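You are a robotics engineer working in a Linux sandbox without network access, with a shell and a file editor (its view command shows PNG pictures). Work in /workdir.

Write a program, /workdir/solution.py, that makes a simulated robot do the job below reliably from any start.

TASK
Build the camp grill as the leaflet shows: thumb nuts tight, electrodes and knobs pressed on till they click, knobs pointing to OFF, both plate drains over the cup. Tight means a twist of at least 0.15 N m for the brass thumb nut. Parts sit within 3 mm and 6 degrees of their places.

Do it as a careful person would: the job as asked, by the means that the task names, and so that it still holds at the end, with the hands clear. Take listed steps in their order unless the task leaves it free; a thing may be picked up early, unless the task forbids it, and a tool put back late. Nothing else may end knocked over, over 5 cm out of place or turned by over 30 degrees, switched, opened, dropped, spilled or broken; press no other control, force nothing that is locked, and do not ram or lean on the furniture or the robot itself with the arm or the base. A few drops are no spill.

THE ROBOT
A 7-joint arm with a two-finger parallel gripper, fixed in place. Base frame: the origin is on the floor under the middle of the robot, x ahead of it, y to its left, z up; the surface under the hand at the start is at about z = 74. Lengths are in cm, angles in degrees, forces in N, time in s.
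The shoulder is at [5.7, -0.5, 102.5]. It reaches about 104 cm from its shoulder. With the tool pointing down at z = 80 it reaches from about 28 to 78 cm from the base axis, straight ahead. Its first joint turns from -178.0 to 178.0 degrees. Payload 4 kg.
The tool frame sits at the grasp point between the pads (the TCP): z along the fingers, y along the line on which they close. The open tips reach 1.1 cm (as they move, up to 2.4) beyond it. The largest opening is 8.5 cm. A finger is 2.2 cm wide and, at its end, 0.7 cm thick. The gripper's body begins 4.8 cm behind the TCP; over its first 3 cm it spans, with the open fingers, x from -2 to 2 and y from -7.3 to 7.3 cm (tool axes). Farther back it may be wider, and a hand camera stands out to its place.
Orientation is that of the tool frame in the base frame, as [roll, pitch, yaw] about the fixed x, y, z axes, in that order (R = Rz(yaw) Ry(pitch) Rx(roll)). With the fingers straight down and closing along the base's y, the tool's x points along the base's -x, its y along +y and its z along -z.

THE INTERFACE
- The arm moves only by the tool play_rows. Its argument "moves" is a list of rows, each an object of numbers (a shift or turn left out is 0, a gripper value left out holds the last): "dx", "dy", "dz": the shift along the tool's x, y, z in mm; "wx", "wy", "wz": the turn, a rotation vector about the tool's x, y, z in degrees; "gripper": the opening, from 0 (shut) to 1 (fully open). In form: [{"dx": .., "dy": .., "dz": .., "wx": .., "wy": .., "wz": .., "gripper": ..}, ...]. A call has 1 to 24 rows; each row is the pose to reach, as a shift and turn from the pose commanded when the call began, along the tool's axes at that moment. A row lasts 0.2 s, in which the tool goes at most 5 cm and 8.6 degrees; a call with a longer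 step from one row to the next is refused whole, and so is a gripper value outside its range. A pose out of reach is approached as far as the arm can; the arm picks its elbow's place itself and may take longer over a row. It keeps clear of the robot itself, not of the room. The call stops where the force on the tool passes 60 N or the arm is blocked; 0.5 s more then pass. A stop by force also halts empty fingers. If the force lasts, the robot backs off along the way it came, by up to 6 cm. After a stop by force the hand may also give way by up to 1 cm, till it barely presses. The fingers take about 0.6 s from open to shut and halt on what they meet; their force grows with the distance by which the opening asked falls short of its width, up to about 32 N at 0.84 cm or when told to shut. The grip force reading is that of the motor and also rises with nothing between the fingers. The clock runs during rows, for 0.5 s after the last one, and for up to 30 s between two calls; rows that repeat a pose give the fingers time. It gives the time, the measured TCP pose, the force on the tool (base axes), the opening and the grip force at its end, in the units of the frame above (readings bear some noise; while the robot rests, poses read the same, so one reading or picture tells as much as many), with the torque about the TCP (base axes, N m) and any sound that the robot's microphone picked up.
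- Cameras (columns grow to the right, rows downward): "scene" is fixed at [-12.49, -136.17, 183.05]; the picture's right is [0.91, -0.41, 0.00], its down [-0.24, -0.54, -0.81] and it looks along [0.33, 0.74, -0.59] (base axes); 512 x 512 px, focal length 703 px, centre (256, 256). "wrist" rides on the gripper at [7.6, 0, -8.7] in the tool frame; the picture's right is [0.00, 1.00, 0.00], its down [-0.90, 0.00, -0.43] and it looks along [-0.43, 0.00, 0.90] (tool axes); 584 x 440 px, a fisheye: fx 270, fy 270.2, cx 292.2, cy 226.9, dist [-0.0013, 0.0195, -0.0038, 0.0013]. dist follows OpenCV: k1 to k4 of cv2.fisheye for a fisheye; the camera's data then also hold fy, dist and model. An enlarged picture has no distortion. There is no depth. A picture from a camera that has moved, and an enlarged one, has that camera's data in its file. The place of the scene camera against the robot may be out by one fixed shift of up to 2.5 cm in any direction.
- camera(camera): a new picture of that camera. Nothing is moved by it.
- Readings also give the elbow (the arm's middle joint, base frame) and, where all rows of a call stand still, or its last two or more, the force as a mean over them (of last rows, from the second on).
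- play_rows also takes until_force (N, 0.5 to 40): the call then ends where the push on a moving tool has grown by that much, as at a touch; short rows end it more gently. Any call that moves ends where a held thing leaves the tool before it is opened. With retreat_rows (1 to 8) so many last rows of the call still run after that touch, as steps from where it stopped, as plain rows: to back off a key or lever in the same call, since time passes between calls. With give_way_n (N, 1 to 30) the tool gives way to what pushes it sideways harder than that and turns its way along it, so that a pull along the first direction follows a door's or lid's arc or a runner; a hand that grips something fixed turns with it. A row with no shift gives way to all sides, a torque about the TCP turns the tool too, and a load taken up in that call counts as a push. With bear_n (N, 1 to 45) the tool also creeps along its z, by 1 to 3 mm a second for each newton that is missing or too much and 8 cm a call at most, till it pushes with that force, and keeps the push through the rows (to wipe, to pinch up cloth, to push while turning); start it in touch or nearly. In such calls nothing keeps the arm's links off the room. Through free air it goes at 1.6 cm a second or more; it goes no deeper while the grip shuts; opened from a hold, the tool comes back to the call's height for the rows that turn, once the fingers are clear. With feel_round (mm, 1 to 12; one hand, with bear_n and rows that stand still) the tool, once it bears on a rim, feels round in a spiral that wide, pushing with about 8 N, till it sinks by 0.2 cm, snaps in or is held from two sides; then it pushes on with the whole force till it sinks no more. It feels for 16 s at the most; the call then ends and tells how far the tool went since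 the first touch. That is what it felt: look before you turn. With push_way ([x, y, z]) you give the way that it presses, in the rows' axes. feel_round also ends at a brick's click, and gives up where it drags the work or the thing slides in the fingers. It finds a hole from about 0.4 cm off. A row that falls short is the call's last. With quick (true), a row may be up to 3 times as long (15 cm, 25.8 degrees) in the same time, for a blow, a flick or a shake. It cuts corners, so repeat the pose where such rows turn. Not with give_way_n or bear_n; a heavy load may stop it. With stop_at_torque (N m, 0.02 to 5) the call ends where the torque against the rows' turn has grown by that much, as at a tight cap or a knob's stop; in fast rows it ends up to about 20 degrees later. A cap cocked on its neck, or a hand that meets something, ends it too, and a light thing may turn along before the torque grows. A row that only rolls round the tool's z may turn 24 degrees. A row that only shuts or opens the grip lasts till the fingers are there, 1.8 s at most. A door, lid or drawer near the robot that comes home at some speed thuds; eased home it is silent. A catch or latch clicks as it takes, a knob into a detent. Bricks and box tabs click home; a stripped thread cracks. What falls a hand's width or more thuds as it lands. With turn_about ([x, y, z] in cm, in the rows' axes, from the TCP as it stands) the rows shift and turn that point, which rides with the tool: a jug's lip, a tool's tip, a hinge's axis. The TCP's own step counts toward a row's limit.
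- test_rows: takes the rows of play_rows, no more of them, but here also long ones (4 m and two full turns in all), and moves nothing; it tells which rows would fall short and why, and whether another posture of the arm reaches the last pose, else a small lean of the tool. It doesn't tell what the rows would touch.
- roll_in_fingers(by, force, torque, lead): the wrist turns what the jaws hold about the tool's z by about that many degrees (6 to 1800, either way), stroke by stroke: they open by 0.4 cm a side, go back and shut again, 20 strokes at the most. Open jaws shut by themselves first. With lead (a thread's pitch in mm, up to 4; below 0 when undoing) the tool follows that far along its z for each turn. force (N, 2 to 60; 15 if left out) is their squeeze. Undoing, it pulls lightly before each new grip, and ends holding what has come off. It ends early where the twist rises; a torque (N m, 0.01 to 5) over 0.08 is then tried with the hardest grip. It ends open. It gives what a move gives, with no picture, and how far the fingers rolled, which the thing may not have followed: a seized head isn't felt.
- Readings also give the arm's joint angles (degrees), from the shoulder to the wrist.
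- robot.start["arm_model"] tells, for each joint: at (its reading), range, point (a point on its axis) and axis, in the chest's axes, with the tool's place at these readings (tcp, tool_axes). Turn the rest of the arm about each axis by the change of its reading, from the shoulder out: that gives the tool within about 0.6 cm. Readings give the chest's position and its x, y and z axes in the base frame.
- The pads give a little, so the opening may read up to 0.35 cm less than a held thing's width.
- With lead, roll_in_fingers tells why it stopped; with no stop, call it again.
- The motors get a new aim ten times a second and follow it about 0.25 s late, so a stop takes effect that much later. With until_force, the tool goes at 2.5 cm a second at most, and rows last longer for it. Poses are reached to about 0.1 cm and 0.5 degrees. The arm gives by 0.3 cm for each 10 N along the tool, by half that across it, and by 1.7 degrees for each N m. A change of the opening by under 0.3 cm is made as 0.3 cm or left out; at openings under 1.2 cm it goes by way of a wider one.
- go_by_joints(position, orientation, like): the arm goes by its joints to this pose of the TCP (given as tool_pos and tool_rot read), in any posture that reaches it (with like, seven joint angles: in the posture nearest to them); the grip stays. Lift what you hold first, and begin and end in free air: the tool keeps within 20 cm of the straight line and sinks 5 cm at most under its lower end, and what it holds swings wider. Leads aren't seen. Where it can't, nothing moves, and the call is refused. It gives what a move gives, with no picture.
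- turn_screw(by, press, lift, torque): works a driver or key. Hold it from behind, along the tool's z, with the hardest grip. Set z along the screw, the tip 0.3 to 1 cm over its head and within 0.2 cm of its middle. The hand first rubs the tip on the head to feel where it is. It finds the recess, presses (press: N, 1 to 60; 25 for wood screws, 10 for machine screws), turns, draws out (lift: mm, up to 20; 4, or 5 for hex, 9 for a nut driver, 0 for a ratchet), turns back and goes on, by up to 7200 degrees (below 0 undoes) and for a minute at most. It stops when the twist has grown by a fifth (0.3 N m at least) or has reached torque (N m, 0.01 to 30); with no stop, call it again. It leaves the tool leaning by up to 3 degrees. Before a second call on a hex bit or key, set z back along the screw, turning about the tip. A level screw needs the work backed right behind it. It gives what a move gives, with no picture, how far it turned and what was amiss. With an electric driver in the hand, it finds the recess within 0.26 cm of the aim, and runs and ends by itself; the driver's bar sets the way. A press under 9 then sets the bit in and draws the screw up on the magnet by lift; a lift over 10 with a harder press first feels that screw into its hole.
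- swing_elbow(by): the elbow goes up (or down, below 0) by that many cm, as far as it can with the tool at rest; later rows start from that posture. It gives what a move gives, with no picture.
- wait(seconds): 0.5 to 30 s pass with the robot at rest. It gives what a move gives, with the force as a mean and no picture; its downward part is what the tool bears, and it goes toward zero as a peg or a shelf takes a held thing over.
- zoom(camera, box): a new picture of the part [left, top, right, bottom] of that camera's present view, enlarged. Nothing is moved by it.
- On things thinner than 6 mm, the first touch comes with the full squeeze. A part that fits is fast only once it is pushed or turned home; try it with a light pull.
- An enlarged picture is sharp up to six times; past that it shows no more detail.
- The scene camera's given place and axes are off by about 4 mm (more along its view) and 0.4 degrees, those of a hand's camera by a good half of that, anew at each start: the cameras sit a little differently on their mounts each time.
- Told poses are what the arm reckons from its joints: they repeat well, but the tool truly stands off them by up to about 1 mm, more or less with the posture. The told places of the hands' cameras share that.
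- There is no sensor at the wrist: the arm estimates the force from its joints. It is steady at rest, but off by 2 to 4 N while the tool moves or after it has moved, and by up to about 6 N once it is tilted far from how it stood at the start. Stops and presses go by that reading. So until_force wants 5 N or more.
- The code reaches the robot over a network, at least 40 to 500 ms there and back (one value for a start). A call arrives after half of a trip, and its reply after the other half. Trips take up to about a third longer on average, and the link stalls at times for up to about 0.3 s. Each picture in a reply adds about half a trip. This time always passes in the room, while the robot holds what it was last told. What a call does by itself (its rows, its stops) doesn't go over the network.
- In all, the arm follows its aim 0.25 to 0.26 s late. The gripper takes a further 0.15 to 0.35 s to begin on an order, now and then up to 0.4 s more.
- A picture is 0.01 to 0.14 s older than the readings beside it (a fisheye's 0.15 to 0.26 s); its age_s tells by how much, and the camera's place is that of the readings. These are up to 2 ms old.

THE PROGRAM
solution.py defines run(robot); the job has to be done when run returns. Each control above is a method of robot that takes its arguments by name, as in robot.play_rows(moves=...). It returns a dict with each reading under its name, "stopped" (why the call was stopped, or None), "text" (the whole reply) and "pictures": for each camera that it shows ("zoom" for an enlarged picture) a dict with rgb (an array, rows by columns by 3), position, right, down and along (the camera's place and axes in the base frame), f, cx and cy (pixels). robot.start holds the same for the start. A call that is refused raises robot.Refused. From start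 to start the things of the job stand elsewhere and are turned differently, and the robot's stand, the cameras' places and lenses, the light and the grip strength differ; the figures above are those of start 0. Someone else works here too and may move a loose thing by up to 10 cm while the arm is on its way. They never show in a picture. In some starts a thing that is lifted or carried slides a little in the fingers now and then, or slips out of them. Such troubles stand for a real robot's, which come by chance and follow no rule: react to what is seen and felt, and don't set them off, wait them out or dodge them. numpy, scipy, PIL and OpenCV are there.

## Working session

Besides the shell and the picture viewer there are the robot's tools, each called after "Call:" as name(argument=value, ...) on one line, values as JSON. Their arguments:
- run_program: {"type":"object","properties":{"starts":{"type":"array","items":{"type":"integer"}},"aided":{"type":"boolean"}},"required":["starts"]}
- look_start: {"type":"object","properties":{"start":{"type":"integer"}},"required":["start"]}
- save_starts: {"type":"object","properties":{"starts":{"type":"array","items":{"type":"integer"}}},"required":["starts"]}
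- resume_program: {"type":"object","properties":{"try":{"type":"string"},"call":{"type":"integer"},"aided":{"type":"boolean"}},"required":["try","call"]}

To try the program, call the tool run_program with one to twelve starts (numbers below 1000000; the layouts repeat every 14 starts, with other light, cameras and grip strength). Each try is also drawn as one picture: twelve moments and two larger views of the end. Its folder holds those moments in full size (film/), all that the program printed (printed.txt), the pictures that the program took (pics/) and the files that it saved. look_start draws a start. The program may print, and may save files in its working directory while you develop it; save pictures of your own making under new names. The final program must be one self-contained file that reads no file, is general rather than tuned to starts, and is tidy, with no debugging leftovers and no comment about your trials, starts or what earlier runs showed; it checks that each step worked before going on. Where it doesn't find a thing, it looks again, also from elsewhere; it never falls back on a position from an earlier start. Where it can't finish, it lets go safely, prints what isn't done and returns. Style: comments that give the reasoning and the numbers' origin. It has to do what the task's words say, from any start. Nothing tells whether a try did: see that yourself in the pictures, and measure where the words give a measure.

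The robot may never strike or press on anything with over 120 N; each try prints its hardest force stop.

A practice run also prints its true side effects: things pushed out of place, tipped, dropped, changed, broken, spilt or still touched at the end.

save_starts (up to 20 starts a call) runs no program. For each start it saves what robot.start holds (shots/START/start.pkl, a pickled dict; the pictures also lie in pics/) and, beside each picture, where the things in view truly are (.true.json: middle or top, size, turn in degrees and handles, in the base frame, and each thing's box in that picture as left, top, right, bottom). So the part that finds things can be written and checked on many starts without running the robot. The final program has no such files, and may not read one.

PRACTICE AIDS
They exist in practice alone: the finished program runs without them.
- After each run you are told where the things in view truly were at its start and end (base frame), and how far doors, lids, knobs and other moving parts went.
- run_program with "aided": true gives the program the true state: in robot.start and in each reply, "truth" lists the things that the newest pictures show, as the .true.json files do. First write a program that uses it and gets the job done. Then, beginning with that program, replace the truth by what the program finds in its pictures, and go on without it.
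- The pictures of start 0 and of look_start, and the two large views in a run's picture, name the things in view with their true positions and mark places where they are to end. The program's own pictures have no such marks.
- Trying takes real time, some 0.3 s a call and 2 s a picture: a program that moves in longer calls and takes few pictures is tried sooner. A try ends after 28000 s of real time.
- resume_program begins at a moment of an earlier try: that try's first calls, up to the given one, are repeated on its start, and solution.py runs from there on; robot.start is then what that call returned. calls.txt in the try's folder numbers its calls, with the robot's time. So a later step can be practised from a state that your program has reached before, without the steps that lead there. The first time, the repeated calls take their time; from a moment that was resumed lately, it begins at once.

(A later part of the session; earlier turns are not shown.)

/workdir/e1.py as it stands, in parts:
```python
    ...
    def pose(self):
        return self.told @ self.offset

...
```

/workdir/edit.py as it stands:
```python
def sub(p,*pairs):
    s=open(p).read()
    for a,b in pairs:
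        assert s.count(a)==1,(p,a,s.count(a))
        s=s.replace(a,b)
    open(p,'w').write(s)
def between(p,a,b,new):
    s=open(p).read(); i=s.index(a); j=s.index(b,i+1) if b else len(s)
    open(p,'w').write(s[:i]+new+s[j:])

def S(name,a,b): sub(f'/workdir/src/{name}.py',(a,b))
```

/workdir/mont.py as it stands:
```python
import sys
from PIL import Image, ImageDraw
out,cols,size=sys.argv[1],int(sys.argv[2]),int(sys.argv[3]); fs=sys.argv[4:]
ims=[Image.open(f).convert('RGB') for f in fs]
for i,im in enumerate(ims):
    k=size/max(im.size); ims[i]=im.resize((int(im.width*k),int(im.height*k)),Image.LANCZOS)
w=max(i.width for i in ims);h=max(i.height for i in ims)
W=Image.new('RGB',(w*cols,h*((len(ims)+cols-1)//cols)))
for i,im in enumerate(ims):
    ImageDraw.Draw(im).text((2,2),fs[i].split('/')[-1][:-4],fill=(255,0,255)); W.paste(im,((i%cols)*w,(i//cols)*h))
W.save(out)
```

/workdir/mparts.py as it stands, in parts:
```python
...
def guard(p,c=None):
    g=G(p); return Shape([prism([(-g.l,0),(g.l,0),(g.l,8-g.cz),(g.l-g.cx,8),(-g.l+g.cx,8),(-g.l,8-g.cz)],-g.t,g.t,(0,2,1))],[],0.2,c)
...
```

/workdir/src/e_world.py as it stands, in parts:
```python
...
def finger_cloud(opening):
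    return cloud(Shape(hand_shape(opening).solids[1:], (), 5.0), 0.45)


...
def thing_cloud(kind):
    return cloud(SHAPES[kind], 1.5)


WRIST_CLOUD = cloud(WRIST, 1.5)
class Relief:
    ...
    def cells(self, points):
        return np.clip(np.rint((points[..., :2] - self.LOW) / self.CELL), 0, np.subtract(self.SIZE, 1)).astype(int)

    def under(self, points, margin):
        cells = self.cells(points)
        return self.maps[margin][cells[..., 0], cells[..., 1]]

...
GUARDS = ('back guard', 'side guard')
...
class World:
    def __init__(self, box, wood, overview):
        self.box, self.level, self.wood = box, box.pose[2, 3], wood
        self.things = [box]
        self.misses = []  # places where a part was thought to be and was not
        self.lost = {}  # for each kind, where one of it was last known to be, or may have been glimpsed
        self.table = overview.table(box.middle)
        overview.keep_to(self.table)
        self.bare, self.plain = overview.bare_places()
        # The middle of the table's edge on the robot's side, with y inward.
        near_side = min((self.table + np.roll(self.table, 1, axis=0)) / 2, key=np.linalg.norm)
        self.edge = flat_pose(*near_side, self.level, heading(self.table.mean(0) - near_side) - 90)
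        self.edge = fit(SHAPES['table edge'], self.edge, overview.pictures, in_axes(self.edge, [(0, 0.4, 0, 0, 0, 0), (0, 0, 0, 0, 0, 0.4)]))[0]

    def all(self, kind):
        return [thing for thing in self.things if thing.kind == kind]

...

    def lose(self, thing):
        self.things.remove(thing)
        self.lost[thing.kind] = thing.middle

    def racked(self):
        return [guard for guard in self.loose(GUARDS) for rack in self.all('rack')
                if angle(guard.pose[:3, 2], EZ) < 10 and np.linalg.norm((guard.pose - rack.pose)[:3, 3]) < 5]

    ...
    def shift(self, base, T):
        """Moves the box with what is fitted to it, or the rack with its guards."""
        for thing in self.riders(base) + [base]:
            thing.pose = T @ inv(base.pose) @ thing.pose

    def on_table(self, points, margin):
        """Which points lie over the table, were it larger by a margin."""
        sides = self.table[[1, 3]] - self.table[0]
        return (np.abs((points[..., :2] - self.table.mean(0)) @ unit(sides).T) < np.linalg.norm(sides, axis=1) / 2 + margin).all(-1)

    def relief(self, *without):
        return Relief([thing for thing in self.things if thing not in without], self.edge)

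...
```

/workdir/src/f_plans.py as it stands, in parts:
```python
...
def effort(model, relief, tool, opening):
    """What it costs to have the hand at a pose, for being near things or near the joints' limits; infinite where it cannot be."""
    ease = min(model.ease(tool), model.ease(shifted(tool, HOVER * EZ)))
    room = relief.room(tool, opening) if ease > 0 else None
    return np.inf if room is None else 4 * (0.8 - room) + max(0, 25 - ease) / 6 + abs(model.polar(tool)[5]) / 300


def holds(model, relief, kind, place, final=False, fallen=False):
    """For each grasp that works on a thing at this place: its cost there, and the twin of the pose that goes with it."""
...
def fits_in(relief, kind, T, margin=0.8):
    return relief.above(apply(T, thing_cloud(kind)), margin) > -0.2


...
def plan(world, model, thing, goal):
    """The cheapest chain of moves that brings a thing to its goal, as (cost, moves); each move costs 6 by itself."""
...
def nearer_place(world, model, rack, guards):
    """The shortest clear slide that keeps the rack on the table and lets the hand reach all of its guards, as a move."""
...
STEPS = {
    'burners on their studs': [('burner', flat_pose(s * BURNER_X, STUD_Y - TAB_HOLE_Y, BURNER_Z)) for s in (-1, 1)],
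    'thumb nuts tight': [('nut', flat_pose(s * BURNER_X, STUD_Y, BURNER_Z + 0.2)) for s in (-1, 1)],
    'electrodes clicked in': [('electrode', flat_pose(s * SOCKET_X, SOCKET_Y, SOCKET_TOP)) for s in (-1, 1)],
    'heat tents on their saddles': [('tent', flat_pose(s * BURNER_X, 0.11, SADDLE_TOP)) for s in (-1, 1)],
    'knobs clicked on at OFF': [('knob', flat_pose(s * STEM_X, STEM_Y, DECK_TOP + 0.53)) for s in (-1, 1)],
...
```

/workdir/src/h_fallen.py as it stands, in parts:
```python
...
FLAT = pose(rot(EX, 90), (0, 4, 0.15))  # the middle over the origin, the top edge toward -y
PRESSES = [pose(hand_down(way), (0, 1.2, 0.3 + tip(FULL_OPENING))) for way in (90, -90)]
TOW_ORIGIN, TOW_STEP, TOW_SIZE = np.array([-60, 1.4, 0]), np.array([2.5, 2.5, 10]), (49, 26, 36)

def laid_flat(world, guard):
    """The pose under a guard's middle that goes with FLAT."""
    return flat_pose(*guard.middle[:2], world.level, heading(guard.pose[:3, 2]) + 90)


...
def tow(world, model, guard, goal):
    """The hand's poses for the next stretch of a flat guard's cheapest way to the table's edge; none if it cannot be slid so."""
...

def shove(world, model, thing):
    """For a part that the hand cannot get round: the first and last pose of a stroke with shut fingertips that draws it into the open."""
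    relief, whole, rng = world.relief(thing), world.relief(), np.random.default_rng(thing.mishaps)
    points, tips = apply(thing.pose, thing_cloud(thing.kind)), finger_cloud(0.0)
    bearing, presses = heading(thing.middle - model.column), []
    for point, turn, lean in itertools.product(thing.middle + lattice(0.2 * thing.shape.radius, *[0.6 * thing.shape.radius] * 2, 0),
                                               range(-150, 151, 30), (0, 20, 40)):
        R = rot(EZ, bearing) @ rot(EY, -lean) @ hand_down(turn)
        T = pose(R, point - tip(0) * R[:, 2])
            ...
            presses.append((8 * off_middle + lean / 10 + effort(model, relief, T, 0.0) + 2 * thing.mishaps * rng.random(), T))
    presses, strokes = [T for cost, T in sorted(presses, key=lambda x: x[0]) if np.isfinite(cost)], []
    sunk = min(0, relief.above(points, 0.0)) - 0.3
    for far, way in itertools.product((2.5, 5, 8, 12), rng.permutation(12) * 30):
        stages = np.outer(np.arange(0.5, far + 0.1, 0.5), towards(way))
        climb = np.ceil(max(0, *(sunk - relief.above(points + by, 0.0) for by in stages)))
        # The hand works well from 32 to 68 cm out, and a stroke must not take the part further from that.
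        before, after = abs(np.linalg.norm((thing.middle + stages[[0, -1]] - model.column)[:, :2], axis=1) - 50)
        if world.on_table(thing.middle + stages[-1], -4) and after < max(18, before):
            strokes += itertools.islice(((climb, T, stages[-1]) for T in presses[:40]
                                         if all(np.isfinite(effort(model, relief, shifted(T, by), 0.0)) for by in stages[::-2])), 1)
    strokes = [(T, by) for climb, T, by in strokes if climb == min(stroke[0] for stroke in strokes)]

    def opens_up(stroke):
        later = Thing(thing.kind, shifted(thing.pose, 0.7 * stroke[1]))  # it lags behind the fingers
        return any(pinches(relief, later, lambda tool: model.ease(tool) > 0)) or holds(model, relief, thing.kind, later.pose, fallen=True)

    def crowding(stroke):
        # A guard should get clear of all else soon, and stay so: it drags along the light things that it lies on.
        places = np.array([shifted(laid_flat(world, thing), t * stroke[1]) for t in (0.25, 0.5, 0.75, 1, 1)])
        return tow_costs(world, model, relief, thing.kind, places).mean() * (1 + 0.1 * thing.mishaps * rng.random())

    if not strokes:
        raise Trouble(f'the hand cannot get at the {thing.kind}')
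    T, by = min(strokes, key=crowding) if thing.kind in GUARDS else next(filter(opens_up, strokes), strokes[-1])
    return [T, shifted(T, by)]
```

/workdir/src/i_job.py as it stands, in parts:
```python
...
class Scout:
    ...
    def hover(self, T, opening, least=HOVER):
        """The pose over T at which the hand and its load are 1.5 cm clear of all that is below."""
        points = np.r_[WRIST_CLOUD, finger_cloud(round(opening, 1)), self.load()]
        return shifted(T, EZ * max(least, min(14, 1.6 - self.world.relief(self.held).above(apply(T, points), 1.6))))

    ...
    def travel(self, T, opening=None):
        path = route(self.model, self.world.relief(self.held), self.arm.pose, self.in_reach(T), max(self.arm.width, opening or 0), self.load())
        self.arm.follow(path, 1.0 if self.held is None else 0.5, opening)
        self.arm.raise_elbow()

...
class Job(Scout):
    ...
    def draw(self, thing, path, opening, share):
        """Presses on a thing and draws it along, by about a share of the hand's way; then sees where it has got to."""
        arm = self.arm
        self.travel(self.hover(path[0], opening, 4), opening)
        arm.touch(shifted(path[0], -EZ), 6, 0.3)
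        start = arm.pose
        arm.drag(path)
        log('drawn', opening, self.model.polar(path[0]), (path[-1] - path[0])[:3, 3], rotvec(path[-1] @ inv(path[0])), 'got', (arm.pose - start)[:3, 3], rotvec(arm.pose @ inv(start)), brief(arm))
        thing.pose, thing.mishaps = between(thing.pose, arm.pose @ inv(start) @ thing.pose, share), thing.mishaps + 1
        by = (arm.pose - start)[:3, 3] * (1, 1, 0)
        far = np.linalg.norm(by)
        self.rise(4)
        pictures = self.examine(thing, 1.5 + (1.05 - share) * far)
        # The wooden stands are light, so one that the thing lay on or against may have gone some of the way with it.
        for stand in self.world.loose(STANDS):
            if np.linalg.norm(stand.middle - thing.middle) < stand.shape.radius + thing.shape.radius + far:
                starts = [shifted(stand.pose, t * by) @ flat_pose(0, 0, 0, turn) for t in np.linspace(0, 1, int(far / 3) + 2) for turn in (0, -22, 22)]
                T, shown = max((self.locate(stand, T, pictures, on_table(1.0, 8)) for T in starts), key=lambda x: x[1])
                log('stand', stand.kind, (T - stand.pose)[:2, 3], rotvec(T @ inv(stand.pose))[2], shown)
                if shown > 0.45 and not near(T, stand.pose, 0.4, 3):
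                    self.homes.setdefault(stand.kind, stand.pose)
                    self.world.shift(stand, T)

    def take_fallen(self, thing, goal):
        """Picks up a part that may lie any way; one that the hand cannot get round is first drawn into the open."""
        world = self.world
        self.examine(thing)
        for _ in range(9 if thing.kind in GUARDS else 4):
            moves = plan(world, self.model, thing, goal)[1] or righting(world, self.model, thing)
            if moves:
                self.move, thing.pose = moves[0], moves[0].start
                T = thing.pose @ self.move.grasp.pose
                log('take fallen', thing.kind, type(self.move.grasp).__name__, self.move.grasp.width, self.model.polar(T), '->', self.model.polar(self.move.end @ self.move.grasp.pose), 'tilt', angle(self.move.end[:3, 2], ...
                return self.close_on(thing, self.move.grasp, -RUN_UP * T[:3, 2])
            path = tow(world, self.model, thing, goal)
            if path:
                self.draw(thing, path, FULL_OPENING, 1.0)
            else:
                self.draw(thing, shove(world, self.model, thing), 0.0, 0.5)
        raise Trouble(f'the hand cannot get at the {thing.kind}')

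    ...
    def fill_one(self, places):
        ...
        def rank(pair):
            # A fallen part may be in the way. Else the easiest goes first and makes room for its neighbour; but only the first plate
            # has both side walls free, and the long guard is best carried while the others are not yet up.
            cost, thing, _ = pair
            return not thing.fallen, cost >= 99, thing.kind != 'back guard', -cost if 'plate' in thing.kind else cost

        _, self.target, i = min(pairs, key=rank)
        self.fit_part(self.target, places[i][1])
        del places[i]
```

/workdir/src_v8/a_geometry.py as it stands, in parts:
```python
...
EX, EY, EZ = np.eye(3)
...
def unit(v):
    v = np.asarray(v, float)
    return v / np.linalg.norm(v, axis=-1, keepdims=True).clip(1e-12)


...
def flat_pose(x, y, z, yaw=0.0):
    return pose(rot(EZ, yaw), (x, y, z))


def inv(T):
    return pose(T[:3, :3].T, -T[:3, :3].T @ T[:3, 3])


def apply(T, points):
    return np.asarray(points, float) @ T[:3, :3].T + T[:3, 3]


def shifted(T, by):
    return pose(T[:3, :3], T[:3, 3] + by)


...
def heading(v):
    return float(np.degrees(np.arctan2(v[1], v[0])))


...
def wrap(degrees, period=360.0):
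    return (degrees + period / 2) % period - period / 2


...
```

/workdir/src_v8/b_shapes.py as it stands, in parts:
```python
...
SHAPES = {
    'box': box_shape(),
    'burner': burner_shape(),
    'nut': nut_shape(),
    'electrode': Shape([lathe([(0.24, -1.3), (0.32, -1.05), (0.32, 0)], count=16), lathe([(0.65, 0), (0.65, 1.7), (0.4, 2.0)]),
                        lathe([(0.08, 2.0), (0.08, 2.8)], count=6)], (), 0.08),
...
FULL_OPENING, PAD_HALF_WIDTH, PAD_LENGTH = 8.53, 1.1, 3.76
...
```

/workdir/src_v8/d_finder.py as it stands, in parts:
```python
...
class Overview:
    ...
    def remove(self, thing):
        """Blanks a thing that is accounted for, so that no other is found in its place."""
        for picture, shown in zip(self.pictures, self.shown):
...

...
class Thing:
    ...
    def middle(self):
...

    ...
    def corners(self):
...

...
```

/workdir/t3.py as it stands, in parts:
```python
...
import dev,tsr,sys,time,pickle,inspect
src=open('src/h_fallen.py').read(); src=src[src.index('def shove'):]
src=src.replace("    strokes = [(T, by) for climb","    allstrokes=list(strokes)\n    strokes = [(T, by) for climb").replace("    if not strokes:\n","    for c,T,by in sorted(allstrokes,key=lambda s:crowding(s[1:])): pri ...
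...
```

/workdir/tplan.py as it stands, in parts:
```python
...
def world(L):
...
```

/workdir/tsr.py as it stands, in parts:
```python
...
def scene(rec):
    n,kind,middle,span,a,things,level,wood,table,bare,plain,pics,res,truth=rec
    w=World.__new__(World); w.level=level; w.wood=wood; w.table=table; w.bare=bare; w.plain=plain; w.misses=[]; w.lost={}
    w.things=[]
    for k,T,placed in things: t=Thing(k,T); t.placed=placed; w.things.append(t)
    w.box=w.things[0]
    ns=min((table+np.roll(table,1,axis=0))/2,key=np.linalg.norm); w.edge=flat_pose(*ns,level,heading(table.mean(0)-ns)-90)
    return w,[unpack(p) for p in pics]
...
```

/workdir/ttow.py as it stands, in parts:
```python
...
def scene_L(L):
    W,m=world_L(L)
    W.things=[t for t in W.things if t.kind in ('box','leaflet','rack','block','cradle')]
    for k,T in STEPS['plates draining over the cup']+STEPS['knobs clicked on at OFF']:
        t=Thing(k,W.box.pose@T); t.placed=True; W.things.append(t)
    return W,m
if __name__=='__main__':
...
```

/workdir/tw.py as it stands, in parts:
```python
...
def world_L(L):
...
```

```bash
cd /workdir && cp -r src src_v9 && cat > e5.py <<'E'
from edit import *
between('/workdir/src/h_fallen.py','def laid_flat','def shove','''class Towing:
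    """For a guard lying flat at each place of a grid: what the rest of its way to the table's edge costs, and where that leads next."""

    def __init__(self, world, model, guard, goal):
        self.world, self.model, self.guard, self.relief = world, model, guard, world.relief(guard)
        self.start = flat_pose(*guard.middle[:2], world.level, heading(guard.pose[:3, 2]) + 90)
        nodes = np.indices(TOW_SIZE).reshape(3, -1).T
        self.places = np.array([world.edge @ flat_pose(x, y, 0, turn) for x, y, turn in TOW_ORIGIN + TOW_STEP * nodes])
        costs = np.concatenate([self.costs(some) for some in np.array_split(self.places, 20)])
        steps = np.array([step for step in itertools.product((-1, 0, 1), repeat=3) if any(step[:2])])
        onto = np.array([np.ravel_multi_index((nodes + step).T, TOW_SIZE, ('clip', 'clip', 'wrap')) for step in steps]).T
        weights = costs[onto] * np.linalg.norm(steps * (1, 1, 0.7), axis=1)
        there, ends = holds(model, self.relief, guard.kind, goal, True), {}
        for i in np.flatnonzero((nodes[:, 1] == 0) & (abs(wrap(10 * nodes[:, 2])) <= 10)):
            here = holds(model, self.relief, guard.kind, self.places[i] @ FLAT, fallen=True)
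            ends[i] = min([1e6] + [costs[i] + 4 * (here[k][0] + there[k][0]) for k in here if k in there])
        # The ways are found backward, from one more node that stands for the guard's being in the hand.
        links = np.r_[weights.ravel(), list(ends.values())], np.r_[onto.ravel(), list(ends)]
        graph = csr_matrix((*links, np.r_[len(steps) * np.arange(len(nodes) + 1), len(links[0])]), (len(nodes) + 1,) * 2)
        self.totals, self.nexts = dijkstra(graph, True, len(nodes), True)

    def node(self, place):
        return np.linalg.norm((self.places - place)[:, :2], axis=(1, 2)).argmin()

    def costs(self, places):
        """What it costs to slide the guard through each of these places; all is allowed at some price, since it has to start where it lies."""
        def hits(points, margin):
            points = points @ places[:, :3, :3].transpose(0, 2, 1) + places[:, None, :3, 3]
            return (self.relief.under(points, margin) > points[..., 2]).mean(1)

        sheet, middles = apply(FLAT, thing_cloud(self.guard.kind)) + 0.2 * EZ, places[:, :3, 3]
        hand, outward = np.r_[finger_cloud(FULL_OPENING)[::60], WRIST_CLOUD[::20]], (middles - self.model.column) * (1, 1, 0)
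        # The last joint cannot bring the camera within 20 degrees of facing the robot.
        cramped = np.all([(hits(apply(press, hand), 1.6) > 0) | ((places[:, :3, :3] @ press[:3, 0] * unit(outward)).sum(1) < -0.94)
                          for press in PRESSES], axis=0)
        awkward = 30 * cramped + 10 * (abs(np.linalg.norm(outward, axis=1) - 49) - 20).clip(0) + 6 * ~self.world.on_table(middles, -6)
        return 1 + 30 * hits(sheet, 1.6) + 600 * hits(sheet, 0.0) + awkward

    def cost_by(self, by):
        """The cost of the way that begins with a straight stroke; that counts half, so that a long one in the right direction wins."""
        places = np.array([shifted(self.start, t * by) for t in (0.25, 0.5, 0.75, 1)])
        return self.costs(places).mean() * np.linalg.norm(by) / TOW_STEP[0] / 2 + self.totals[self.node(places[-1])]

    def stretch(self):
        """The hand's poses for the next stretch of the way; none if the guard cannot be slid with two fingertips."""
        way = [self.node(self.start)]
        while self.nexts[way[-1]] < len(self.places):
            way.append(self.nexts[way[-1]])
        way = way[1:] or way
        # The last few steps are a stretch of their own, so that the guard is seen once more before it gets to the edge.
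        way = [self.start, *self.places[way if len(way) < 5 else way[:-3][:9]]]
        stretch = max((list(itertools.takewhile(lambda T: np.isfinite(effort(self.model, self.relief, T, FULL_OPENING)), (T @ press for T in way)))
                       for press in PRESSES), key=len)
        flat = (np.percentile(self.guard.corners[:, 2], (0, 100)) < self.world.level + np.array([0.4, 2.2])).all()
        return stretch if flat and len(stretch) > 1 and not self.world.has_tried(self.guard, (stretch[-1] - stretch[0])[:3, 3]) else []


''')
S('h_fallen','def shove(world, model, thing):','def shove(world, model, thing, towing):')
S('h_fallen',"and after < max(18, before):","and after < max(18, before) and not world.has_tried(thing, stages[-1]):")
between('/workdir/src/h_fallen.py','    def crowding','    if not strokes','')
S('h_fallen',"min(strokes, key=crowding) if thing.kind in GUARDS else","min(strokes, key=lambda stroke: towing.cost_by(stroke[1])) if towing else")
S('e_world',"""        self.lost = {}""","""        self.strokes = []  # from where parts have been drawn, and by how much
        self.lost = {}""")
S('e_world',"""    def lose(self, thing):""","""    def has_tried(self, thing, by):
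        \"\"\"Whether much the same stroke has been made from here before; as the thing is here again, it led nowhere.\"\"\"
        return any(np.linalg.norm(thing.middle - middle) < 1.2 and np.linalg.norm(by - stroke) < 1.5 for middle, stroke in self.strokes)

    def lose(self, thing):""")
S('i_job',"""        arm = self.arm
        self.travel(self.hover(path[0], opening, 4), opening)
""","""        arm = self.arm
        self.world.strokes.append((thing.middle, (path[-1] - path[0])[:3, 3]))
        self.travel(self.hover(path[0], opening, 4), opening)
""")
S('i_job',"""            path = tow(world, self.model, thing, goal)
""","""            towing = thing.kind in GUARDS and Towing(world, self.model, thing, goal)
            path = towing and towing.stretch()
""")
S('i_job',"shove(world, self.model, thing), 0.0","shove(world, self.model, thing, towing), 0.0")
sub('/workdir/tsr.py',("w.lost={}","w.lost={}; w.strokes=[]"))
sub('/workdir/tw.py',("    return W,","    W.strokes=[]\n    return W,"))
E
PYTHONPATH=.:$PYTHONPATH python3 e5.py; cat ttow.py | head -30; cat > tsim.py <<'E'
from tw import *
import time
def draw_map(W,paths,name):
    rel=W.relief(); h=rel.maps[0.0]-W.level
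    im=np.zeros(h.shape+(3,),np.uint8)+60; im[h<-1]=20; im[h>.1]=(60,140,60)
    for kind,ps,col in paths:
        for T in ps:
            c=apply(T,SHAPES[kind].corners); cv2.polylines(im,[cv2.convexHull(np.int32(rel.cells(c)[:,::-1]))],True,col,2)
    im=im[250:850,200:1100][::-1,::-1]; cv2.imwrite(name,im)
def end_world(L,stage):
    W,m=world_L(L); G=STEPS['wind guards in their clips']; rack=W.all('rack')[0]
    if L in (3,12):
        mv=nearer_place(W,m,rack,W.racked()) if 0 else None
    keep=[t for t in W.things if t.kind in('box','leaflet','rack','cradle','block')]
    sides=W.all('side guard'); W.things=keep
    for step,places in STEPS.items():
        for i,(k,T) in enumerate(places):
            if 'guard' in k and i>=stage: continue
            t=Thing(k,W.box.pose@T); t.placed=True; W.things.append(t)
    W.things+=sides[:2-stage]
    return W,m,G[stage]
if __name__=='__main__':
  rng=np.random.default_rng(int(sys.argv[1]))
  for L in map(int,sys.argv[2:]):
    paths=[]
    for trial in range(3):
        W,m,(kind,T)=end_world(L,trial); goal=W.box.pose@T; rel=W.relief(); src=W.all('rack')[0].middle
        for _ in range(9999):
            p=src+(goal[:3,3]-src)*rng.random()+rng.normal(size=3)*7; P=flat_pose(*p[:2],W.level,rng.random()*360)@FLAT
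            if fits_in(rel,kind,shifted(P,.1*EZ),0.0) and W.on_table(p,-3) and np.linalg.norm((p-m.column)[:2])<78: break
        g=Thing(kind,P); g.fallen=True; W.things.append(g); out=['r%.0f'%np.linalg.norm((g.middle-m.column)[:2])]; t0=time.time(); ps=[P]; worst=0
        for k in range(20):
            c,mv=plan(W,m,g,goal)
            if mv: out.append('PLAN %.0f'%c); break
            tw=Towing(W,m,g,goal); path=tw.stretch(); nm='t%d'%len(path)
            if not path:
                try: path=shove(W,m,g,tw); nm='S%.0f'%np.linalg.norm((path[1]-path[0])[:3,3]); path=[between(path[0],path[1],t) for t in np.linspace(0,1,5)]
                except Trouble: out.append('NONE'); break
            W.strokes.append((g.middle,(path[-1]-path[0])[:3,3]))
            new=[T@inv(path[0])@g.pose for T in path]; ps+=new[2::2]
            worst=max([worst]+[(rel.under(apply(T,thing_cloud(kind)),0.0)>W.level+.4).mean() for T in new])
            g.pose=shifted(new[-1],np.r_[rng.normal(size=2)*.2,0]); g.mishaps+=1; ps.append(g.pose); out.append(nm)
        else: out.append('FAILED')
        print(L,kind[:4],*out,'overlap %.2f'%worst*int(worst>0),'%.0fs'%(time.time()-t0),flush=True); W.things.remove(g); paths.append((kind,ps,[(0,0,255),(0,255,255),(255,128,0)][trial]))
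    draw_map(W,paths,f'pics/tow{L}.png')
E
export PYTHONPATH=.:$PYTHONPATH OMP_NUM_THREADS=1; (timeout 550 python3 tsim.py 1 0 1 2 3 4 5 6 > o1.txt 2>&1 &  timeout 550 python3 tsim.py 1 7 8 9 10 11 12 13 > o2.txt 2>&1; wait); cat o1.txt o2.txt
```

```text
from tw import *
import sys
def scene_L(L):
    W,m=world_L(L)
    W.things=[t for t in W.things if t.kind in ('box','leaflet','rack','block','cradle')]
    for k,T in STEPS['plates draining over the cup']+STEPS['knobs clicked on at OFF']:
        t=Thing(k,W.box.pose@T); t.placed=True; W.things.append(t)
    return W,m
if __name__=='__main__':
  for L in map(int,sys.argv[1:]):
    W,m=scene_L(L); rel=W.relief()
    out=[]
    for kind,T in STEPS['wind guards in their clips']:
        there=holds(m,rel,kind,W.box.pose@T,True); s=''
        for x in np.arange(-60,61,2.5):
            h=holds(m,rel,kind,W.edge@flat_pose(x,1.4,0)@FLAT,fallen=True); c=[h[k][0]+there[k][0] for k in h if k in there]
            s+=str(min(9,int(min(c)/1.5))) if c else '-' if h else '.'
        out.append(s)
    print(L,(inv(W.edge)@np.r_[m.column,1])[:2].round(),*out,sep='\n   ')
0 back r60 t10 t10 t10 t7 t4 PLAN 12  10s
0 side r55 t10 t10 t10 t9 t4 PLAN 14  8s
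0 side r59 t10 t10 t10 t9 t4 PLAN 14  8s
1 back r57 t9 t4 PLAN 14  4s
1 side r52 t10 t5 t4 PLAN 15  5s
1 side r44 t10 t7 t4 PLAN 16  5s
2 back r61 t8 t4 PLAN 14  4s
2 side r53 t4 t4 PLAN 14  3s
2 side r63 t5 PLAN 13  2s
3 back r75 S12 t10 t10 PLAN 19 overlap 0.01 7s
3 side r70 t10 t10 t9 t4 PLAN 14 overlap 0.04 6s
3 side r73 t10 t5 S3 t2 S3 t2 S5 t3 S5 t3 S3 S3 S2 t2 S5 t3 S5 t4 S5 t3 FAILED  43s
4 back r63 t10 t5 t4 PLAN 14 overlap 0.03 6s
4 side r52 S12 t10 t10 t3 t4 PLAN 14 overlap 0.04 9s
4 side r69 t4 t10 t4 t4 PLAN 14 overlap 0.04 7s
5 back r62 t9 t4 PLAN 15  4s
5 side r63 t9 t4 PLAN 17  3s
5 side r75 S12 t10 t4 PLAN 20  6s
6 back r62 t10 t10 t5 PLAN 14  6s
6 side r50 t6 t4 PLAN 15  3s
6 side r63 t10 t10 t5 t4 PLAN 14  7s
7 back r61 t10 t10 t10 t5 PLAN 16  8s
7 side r51 t10 t10 t10 t10 t4 PLAN 14  8s
7 side r57 t10 t10 t10 t6 t4 PLAN 14  9s
8 back r62 t10 t10 t10 t5 t4 PLAN 14  10s
8 side r55 t9 S2 S3 t7 S5 S2 t10 t8 t4 PLAN 14  20s
8 side r57 t10 t10 t10 t8 t4 PLAN 12  8s
9 back r56 t10 t7 t4 PLAN 16  6s
9 side r52 t10 t3 t4 PLAN 14  5s
9 side r65 t10 t7 t4 PLAN 14  5s
10 back r53 S8 t10 t9 t4 PLAN 16  8s
10 side r53 t10 t5 PLAN 14  3s
10 side r57 t10 t4 t4 PLAN 14  5s
11 back r48 t10 t3 t4 PLAN 14  6s
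11 side r73 S8 t10 t10 PLAN 16 overlap 0.06 6s
11 side r77 S12 t10 t10 t7 PLAN 18 overlap 0.06 8s
12 back r73 t10 t5 t4 PLAN 15 overlap 0.03 6s
12 side r63 t10 t6 t4 PLAN 17 overlap 0.02 5s
12 side r75 S12 t10 t8 t4 PLAN 14 overlap 0.02 8s
13 back r63 t10 t3 t4 PLAN 15  6s
13 side r56 t10 t7 t4 PLAN 15  5s
13 side r54 t10 t7 t4 t2 PLAN 16  7s
```

```bash
cd /workdir && python3 mont.py pics/m.jpg 2 750 pics/tow3.png pics/tow4.png pics/tow11.png pics/tow8.png
```

```text
(no output)
```

View /workdir/pics/m.jpg

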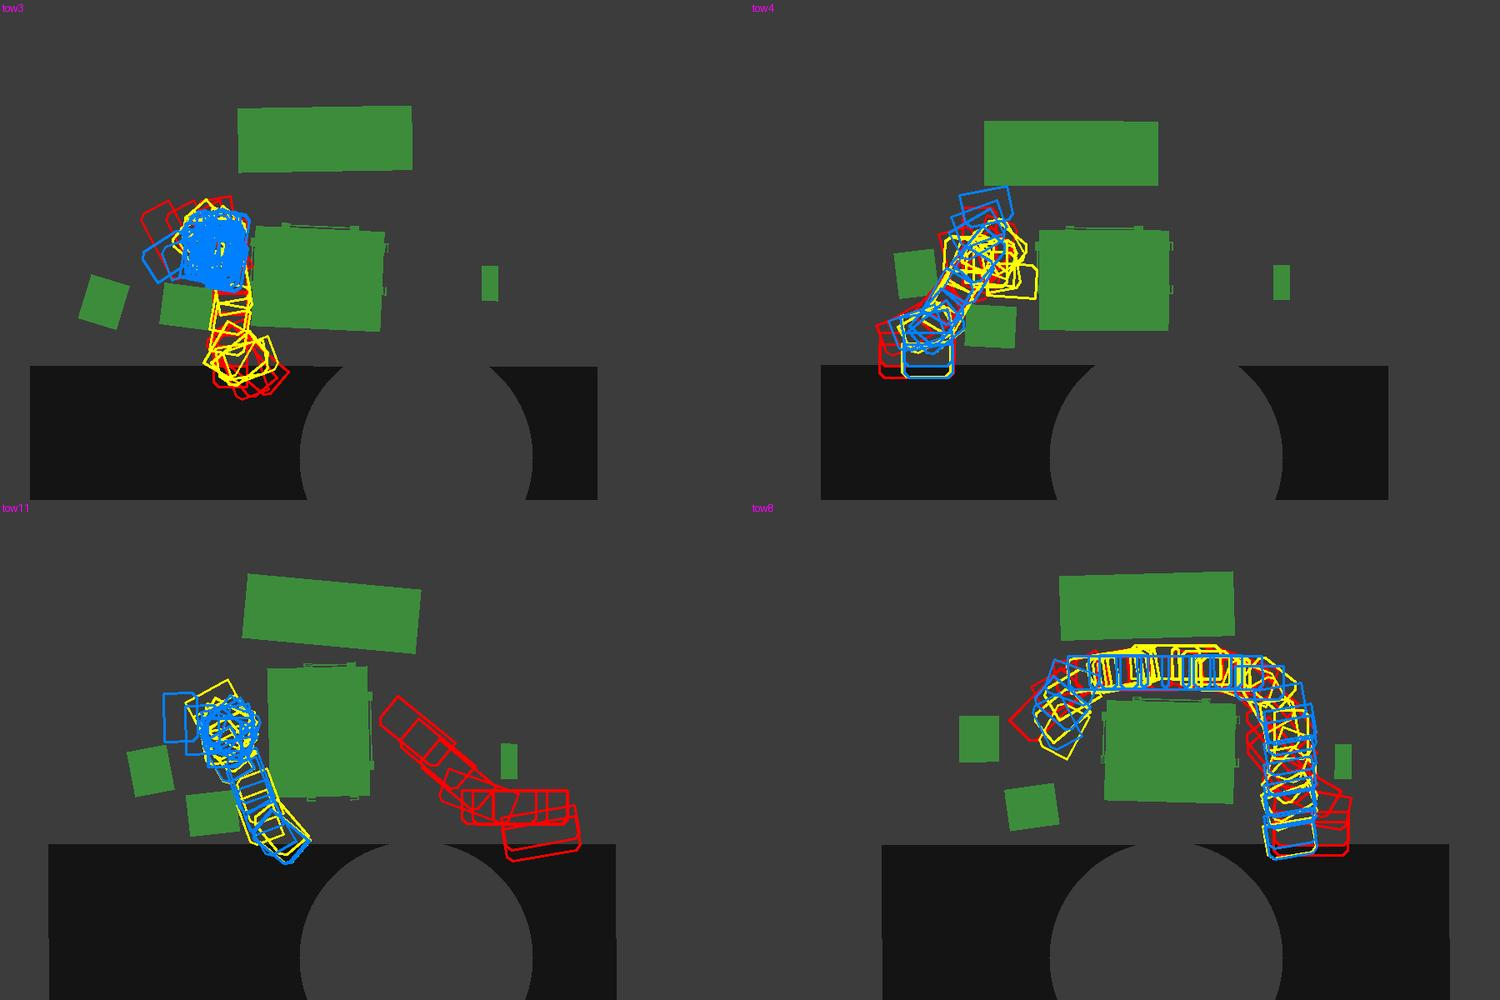

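```bash
cd /workdir && cat > e6.py <<'E'
from edit import *
S('i_job','''            # A fallen part may be in the way. Else the easiest goes first and makes room for its neighbour; but only the first plate
            # has both side walls free, and the long guard is best carried while the others are not yet up.
            cost, thing, _ = pair
            return not thing.fallen, cost >= 99, thing.kind != 'back guard', -cost if 'plate' in thing.kind else cost
''','''            # A fallen part may be in the way. Else the easiest goes first and makes room for its neighbour; but only the first plate
            # has both side walls free, and the long guard and then the far one are best carried while no other is up in between.
            cost, thing, i = pair
            far = np.linalg.norm((world.box.pose @ places[i][1] - thing.pose)[:2, 3])
            order = -far if thing.kind in GUARDS else -cost if 'plate' in thing.kind else cost
            return not thing.fallen, cost >= 99, thing.kind != 'back guard', order
''')
sub('/workdir/tsim.py',("""        mv=nearer_place(W,m,rack,W.racked()) if 0 else None
""","""        mv=nearer_place(W,m,rack,W.racked()); W.shift(rack,mv.end@inv(mv.start)@rack.pose)
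    G[1:]=sorted(G[1:],key=lambda x:-np.linalg.norm((W.box.pose@x[1]-rack.pose)[:2,3]))
"""))
E
PYTHONPATH=.:$PYTHONPATH python3 e6.py; export PYTHONPATH=.:$PYTHONPATH OMP_NUM_THREADS=1; (timeout 570 python3 tsim.py 2 0 1 2 3 4 5 6 3 4 0 > o1.txt 2>&1 &  timeout 570 python3 tsim.py 2 7 8 9 10 11 12 13 12 11 8 > o2.txt 2>&1; wait); cat o1.txt o2.txt | grep -E "S|overlap|FAIL|NONE|rror"; cat o1.txt o2.txt | wc -l
```

```text
0 back r62 t9 S2 S2 S12 t10 t10 t4 PLAN 12  18s
0 side r59 t8 S2 S12 S12 t10 t7 t4 PLAN 14  16s
11 back r67 t10 t7 t4 PLAN 14 overlap 0.04 6s
11 side r65 t10 t5 PLAN 15 overlap 0.06 3s
11 side r71 t10 t5 PLAN 16 overlap 0.06 4s
42
```

```bash
cd /workdir; cut -c1-100 o1.txt | tail -8; cut -c1-100 o2.txt | tail -6
```

```text
  File "/workdir/tsim.py", line 28, in <module>
    W,m,(kind,T)=end_world(L,trial); goal=W.box.pose@T; rel=W.relief(); src=W.all('rack')[0].middle
                 ~~~~~~~~~^^^^^^^^^
  File "/workdir/tsim.py", line 13, in end_world
    mv=nearer_place(W,m,rack,W.racked()); W.shift(rack,mv.end@inv(mv.start)@rack.pose)
  File "/workdir/src/f_plans.py", line 169, in nearer_place
    raise Trouble('the rack cannot be brought into reach')
dev.Trouble: the rack cannot be brought into reach
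                 ~~~~~~~~~^^^^^^^^^
  File "/workdir/tsim.py", line 13, in end_world
    mv=nearer_place(W,m,rack,W.racked()); W.shift(rack,mv.end@inv(mv.start)@rack.pose)
  File "/workdir/src/f_plans.py", line 169, in nearer_place
    raise Trouble('the rack cannot be brought into reach')
dev.Trouble: the rack cannot be brought into reach
```

```bash
cd /workdir && cat > e7.py <<'E'
from edit import *
sub('/workdir/tsim.py',("""        mv=nearer_place(W,m,rack,W.racked()); W.shift""","""        W.things=[t for t in W.things if t.kind in('box','leaflet','rack','cradle','block')+GUARDS]
        mv=nearer_place(W,m,rack,W.racked()); W.shift"""))
E
PYTHONPATH=.:$PYTHONPATH python3 e7.py; export PYTHONPATH=.:$PYTHONPATH OMP_NUM_THREADS=1; (timeout 570 python3 tsim.py 3 3 4 5 6 3 4 0 3 1 2 > o1.txt 2>&1 &  timeout 570 python3 tsim.py 3 12 13 12 11 8 7 9 10 12 > o2.txt 2>&1; wait); cat o1.txt o2.txt | grep -E "S|overlap|FAIL|NONE|rror"; cat o1.txt o2.txt | wc -l; python3 mont.py pics/m.jpg 2 750 pics/tow3.png pics/tow12.png pics/tow0.png pics/tow7.png
```

```text
3 back r67 t10 t9 PLAN 19 overlap 0.01 4s
3 side r56 S8 t6 S2 S5 t4 S12 t10 t10 t6 t4 PLAN 14  24s
4 back r57 t10 t10 t3 t4 PLAN 14 overlap 0.03 8s
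4 side r56 t10 t4 t4 PLAN 16 overlap 0.04 5s
4 side r55 t10 t8 t4 PLAN 13 overlap 0.04 5s
5 side r78 S12 t10 t5 PLAN 20  7s
3 back r64 t10 t10 t10 PLAN 19 overlap 0.01 7s
3 side r78 S2 S3 S12 t10 t10 t4 PLAN 14 overlap 0.04 15s
3 side r71 S5 t10 t10 t3 t4 PLAN 14  10s
4 back r71 t10 t5 t4 PLAN 14 overlap 0.03 6s
4 side r57 t10 t10 t5 t4 PLAN 14 overlap 0.04 7s
4 side r56 t10 t10 t3 t4 PLAN 15 overlap 0.04 7s
0 back r66 t7 S12 S2 S12 t10 t8 t4 PLAN 12  17s
0 side r61 t5 S5 S12 S5 S5 t10 t9 t4 PLAN 14  19s
3 back r69 t10 t9 t4 PLAN 14 overlap 0.06 6s
3 side r64 t10 t10 t10 t4 PLAN 14 overlap 0.04 7s
3 side r77 S12 t10 t10 t9 t4 PLAN 14 overlap 0.08 10s
12 back r63 S8 S2 S2 S5 S2 S8 S5 t10 t6 S2 S2 t2 S2 t2 S2 S12 t6 S12 t8 S12 FAILED overlap 0.21 55s
12 side r41 S5 t9 t4 S2 S2 S12 t5 S3 t2 S5 S12 t6 S12 t6 S8 t5 S12 t9 S5 S2 FAILED overlap 0.15 49s
12 side r77 S12 S2 t10 PLAN 20 overlap 0.04 8s
12 back r75 S5 S2 t7 t4 PLAN 15 overlap 0.07 10s
12 side r33 t9 t4 S2 S2 t2 S2 t2 S5 S12 t6 S12 t6 S8 t5 S5 S2 S5 S12 t6 S8 FAILED overlap 0.15 45s
12 side r69 t2 S3 t2 S2 S2 S5 S3 S2 S3 S3 S5 S5 S8 S8 S3 S3 S8 S3 S5 S5 FAILED overlap 0.27 51s
11 back r69 t10 t10 t6 t4 PLAN 14 overlap 0.04 8s
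11 side r75 S5 S12 t10 t10 t9 PLAN 16 overlap 0.08 10s
11 side r63 t10 t3 PLAN 17 overlap 0.06 3s
8 side r58 t10 S5 t6 S5 S2 t10 t8 t4 PLAN 14  17s
9 side r57 S12 t4 t4 PLAN 14  5s
10 back r77 S12 t10 t5 PLAN 15  5s
12 back r75 S3 S3 t3 S8 S12 S12 S12 t10 t7 S12 t8 S2 S3 S3 S8 t4 S2 t2 S2 S2 FAILED overlap 0.13 48s
12 side r25 S12 t6 S2 S2 t2 S2 t2 S2 S2 S8 t5 S5 S2 t3 S12 t6 S8 S2 t5 S5 FAILED overlap 0.15 45s
12 side r67 S3 S3 S12 S12 S2 t4 PLAN 17 overlap 0.21 15s
57
```

View /workdir/pics/m.jpg

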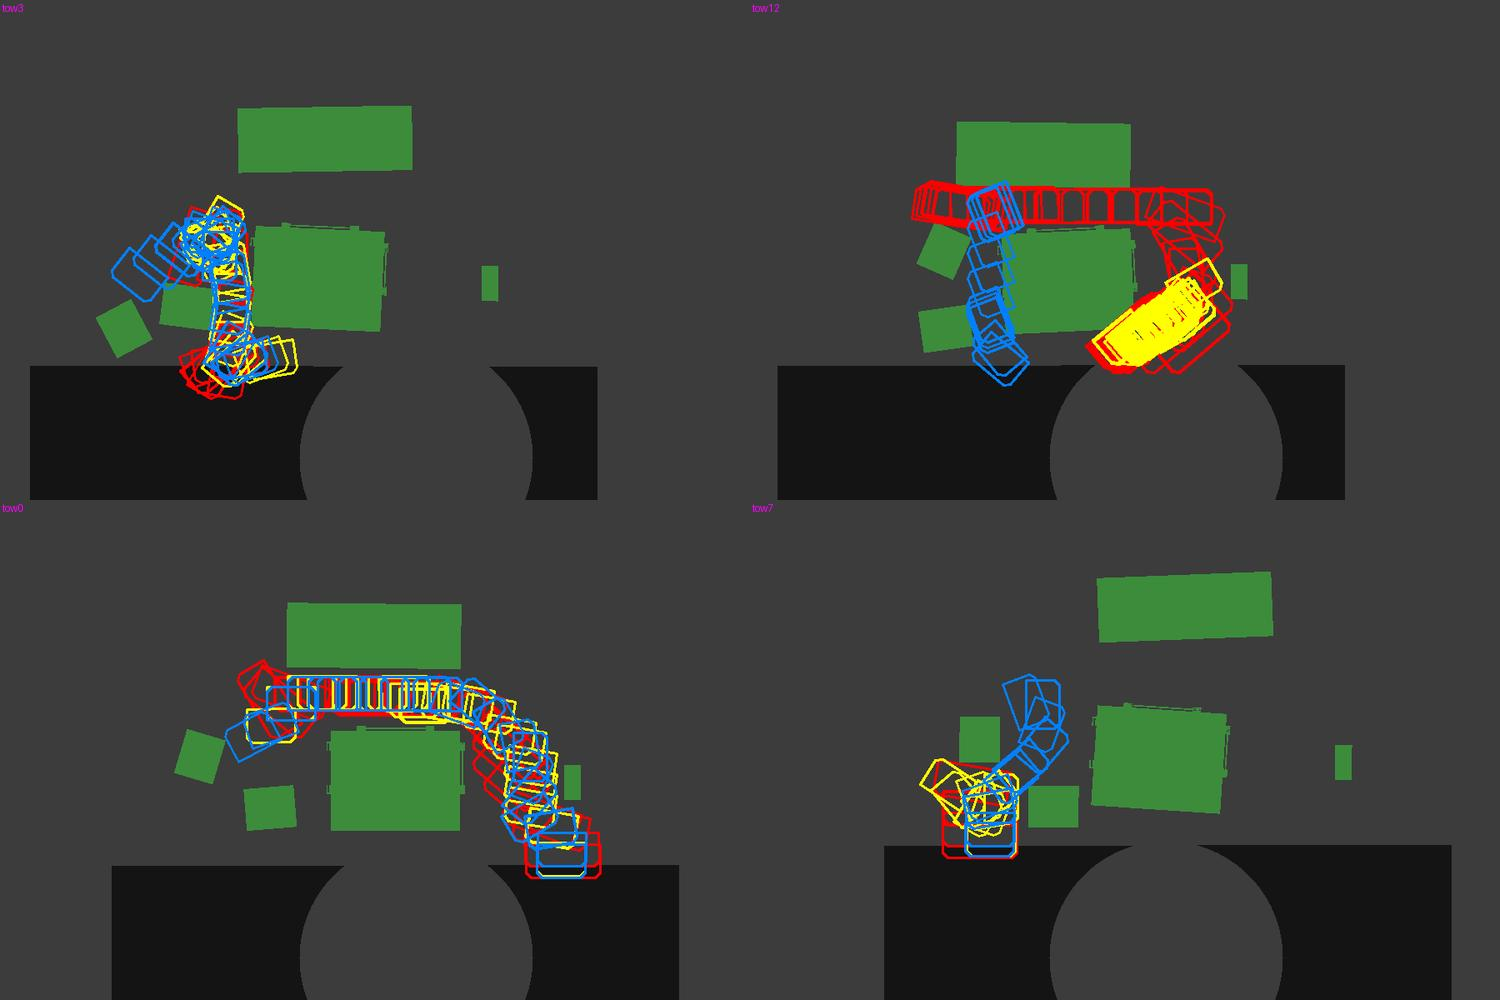

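```bash
cd /workdir && cat > t4.py <<'E'
from tsim import *
for L in map(int,sys.argv[1:]):
    out=[]
    for stage in range(3):
        W,m,(kind,T)=end_world(L,stage); rel=W.relief()
        there=holds(m,rel,kind,W.box.pose@T,True); s=''
        for x in np.arange(-60,61,2.5):
            h={}
            for turn in (0,-10,10): h.update(holds(m,rel,kind,W.edge@flat_pose(x,1.4,0,turn)@FLAT,fallen=True))
            c=[h[k][0]+there[k][0] for k in h if k in there]
            s+=str(min(9,int(min(c)/1.5))) if c else '-' if h else '.'
        out.append(s+' '+str(list(there)))
    print(L,(inv(W.edge)@np.r_[m.column,1])[:2].round(),*out,sep='\n   ')
E
python3 t4.py 12 0 3 6 13
```

```text
12
   [ 25. -16.]
   ..99887666665555555555889........................ [0, 1, 2, 3, 4]
   ..9999766666666565555587-........................ [0, 1, 2]
   ..99887666665555555555879........................ [0, 1, 2, 3, 4]
0
   [  5. -16.]
   86665555555555889....................675555555558 [0, 1, 2, 3, 4]
   9666666555555587-....................675555566669 [0, 1, 2]
   96655555555555879....................675555566559 [0, 1, 2, 3, 4]
3
   [ 25. -16.]
   ..99886666665555555555879........................ [0, 1, 2, 3, 4]
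   ..9999766666666555555587-........................ [0, 1, 2]
   ..99886666655555555555879........................ [0, 1, 2, 3, 4]
6
   [ -5. -26.]
   965555555557779...............9666555555555666669 [0, 1, 2, 3, 4]
   965555555557779...............9666555555555556679 [0, 1, 2, 3, 4]
   96555555555777-...............-666555555555556679 [0, 1, 2, 3]
13
   [-11. -28.]
   9655556877.................7665665556555556667779 [0, 1, 2, 3, 4]
   9766656888.................8666776667666666667779 [0, 1, 2, 3, 4]
   9766556887.................7666776666666766667779 [0, 1, 2, 3, 4]
```

```bash
cd /workdir && ls shots/12/pics shots/3/pics; python3 mont.py pics/m.jpg 3 512 shots/12/pics/*scene.png shots/3/pics/*scene.png shots/6/pics/*scene.png shots/13/pics/*scene.png shots/1/pics/*scene.png shots/9/pics/*scene.png
```

```text
shots/12/pics:
000_scene.json
000_scene.png
000_scene.true.json
000_wrist.json
000_wrist.png
000_wrist.true.json

shots/3/pics:
000_scene.json
000_scene.png
000_scene.true.json
000_wrist.json
000_wrist.png
000_wrist.true.json
```

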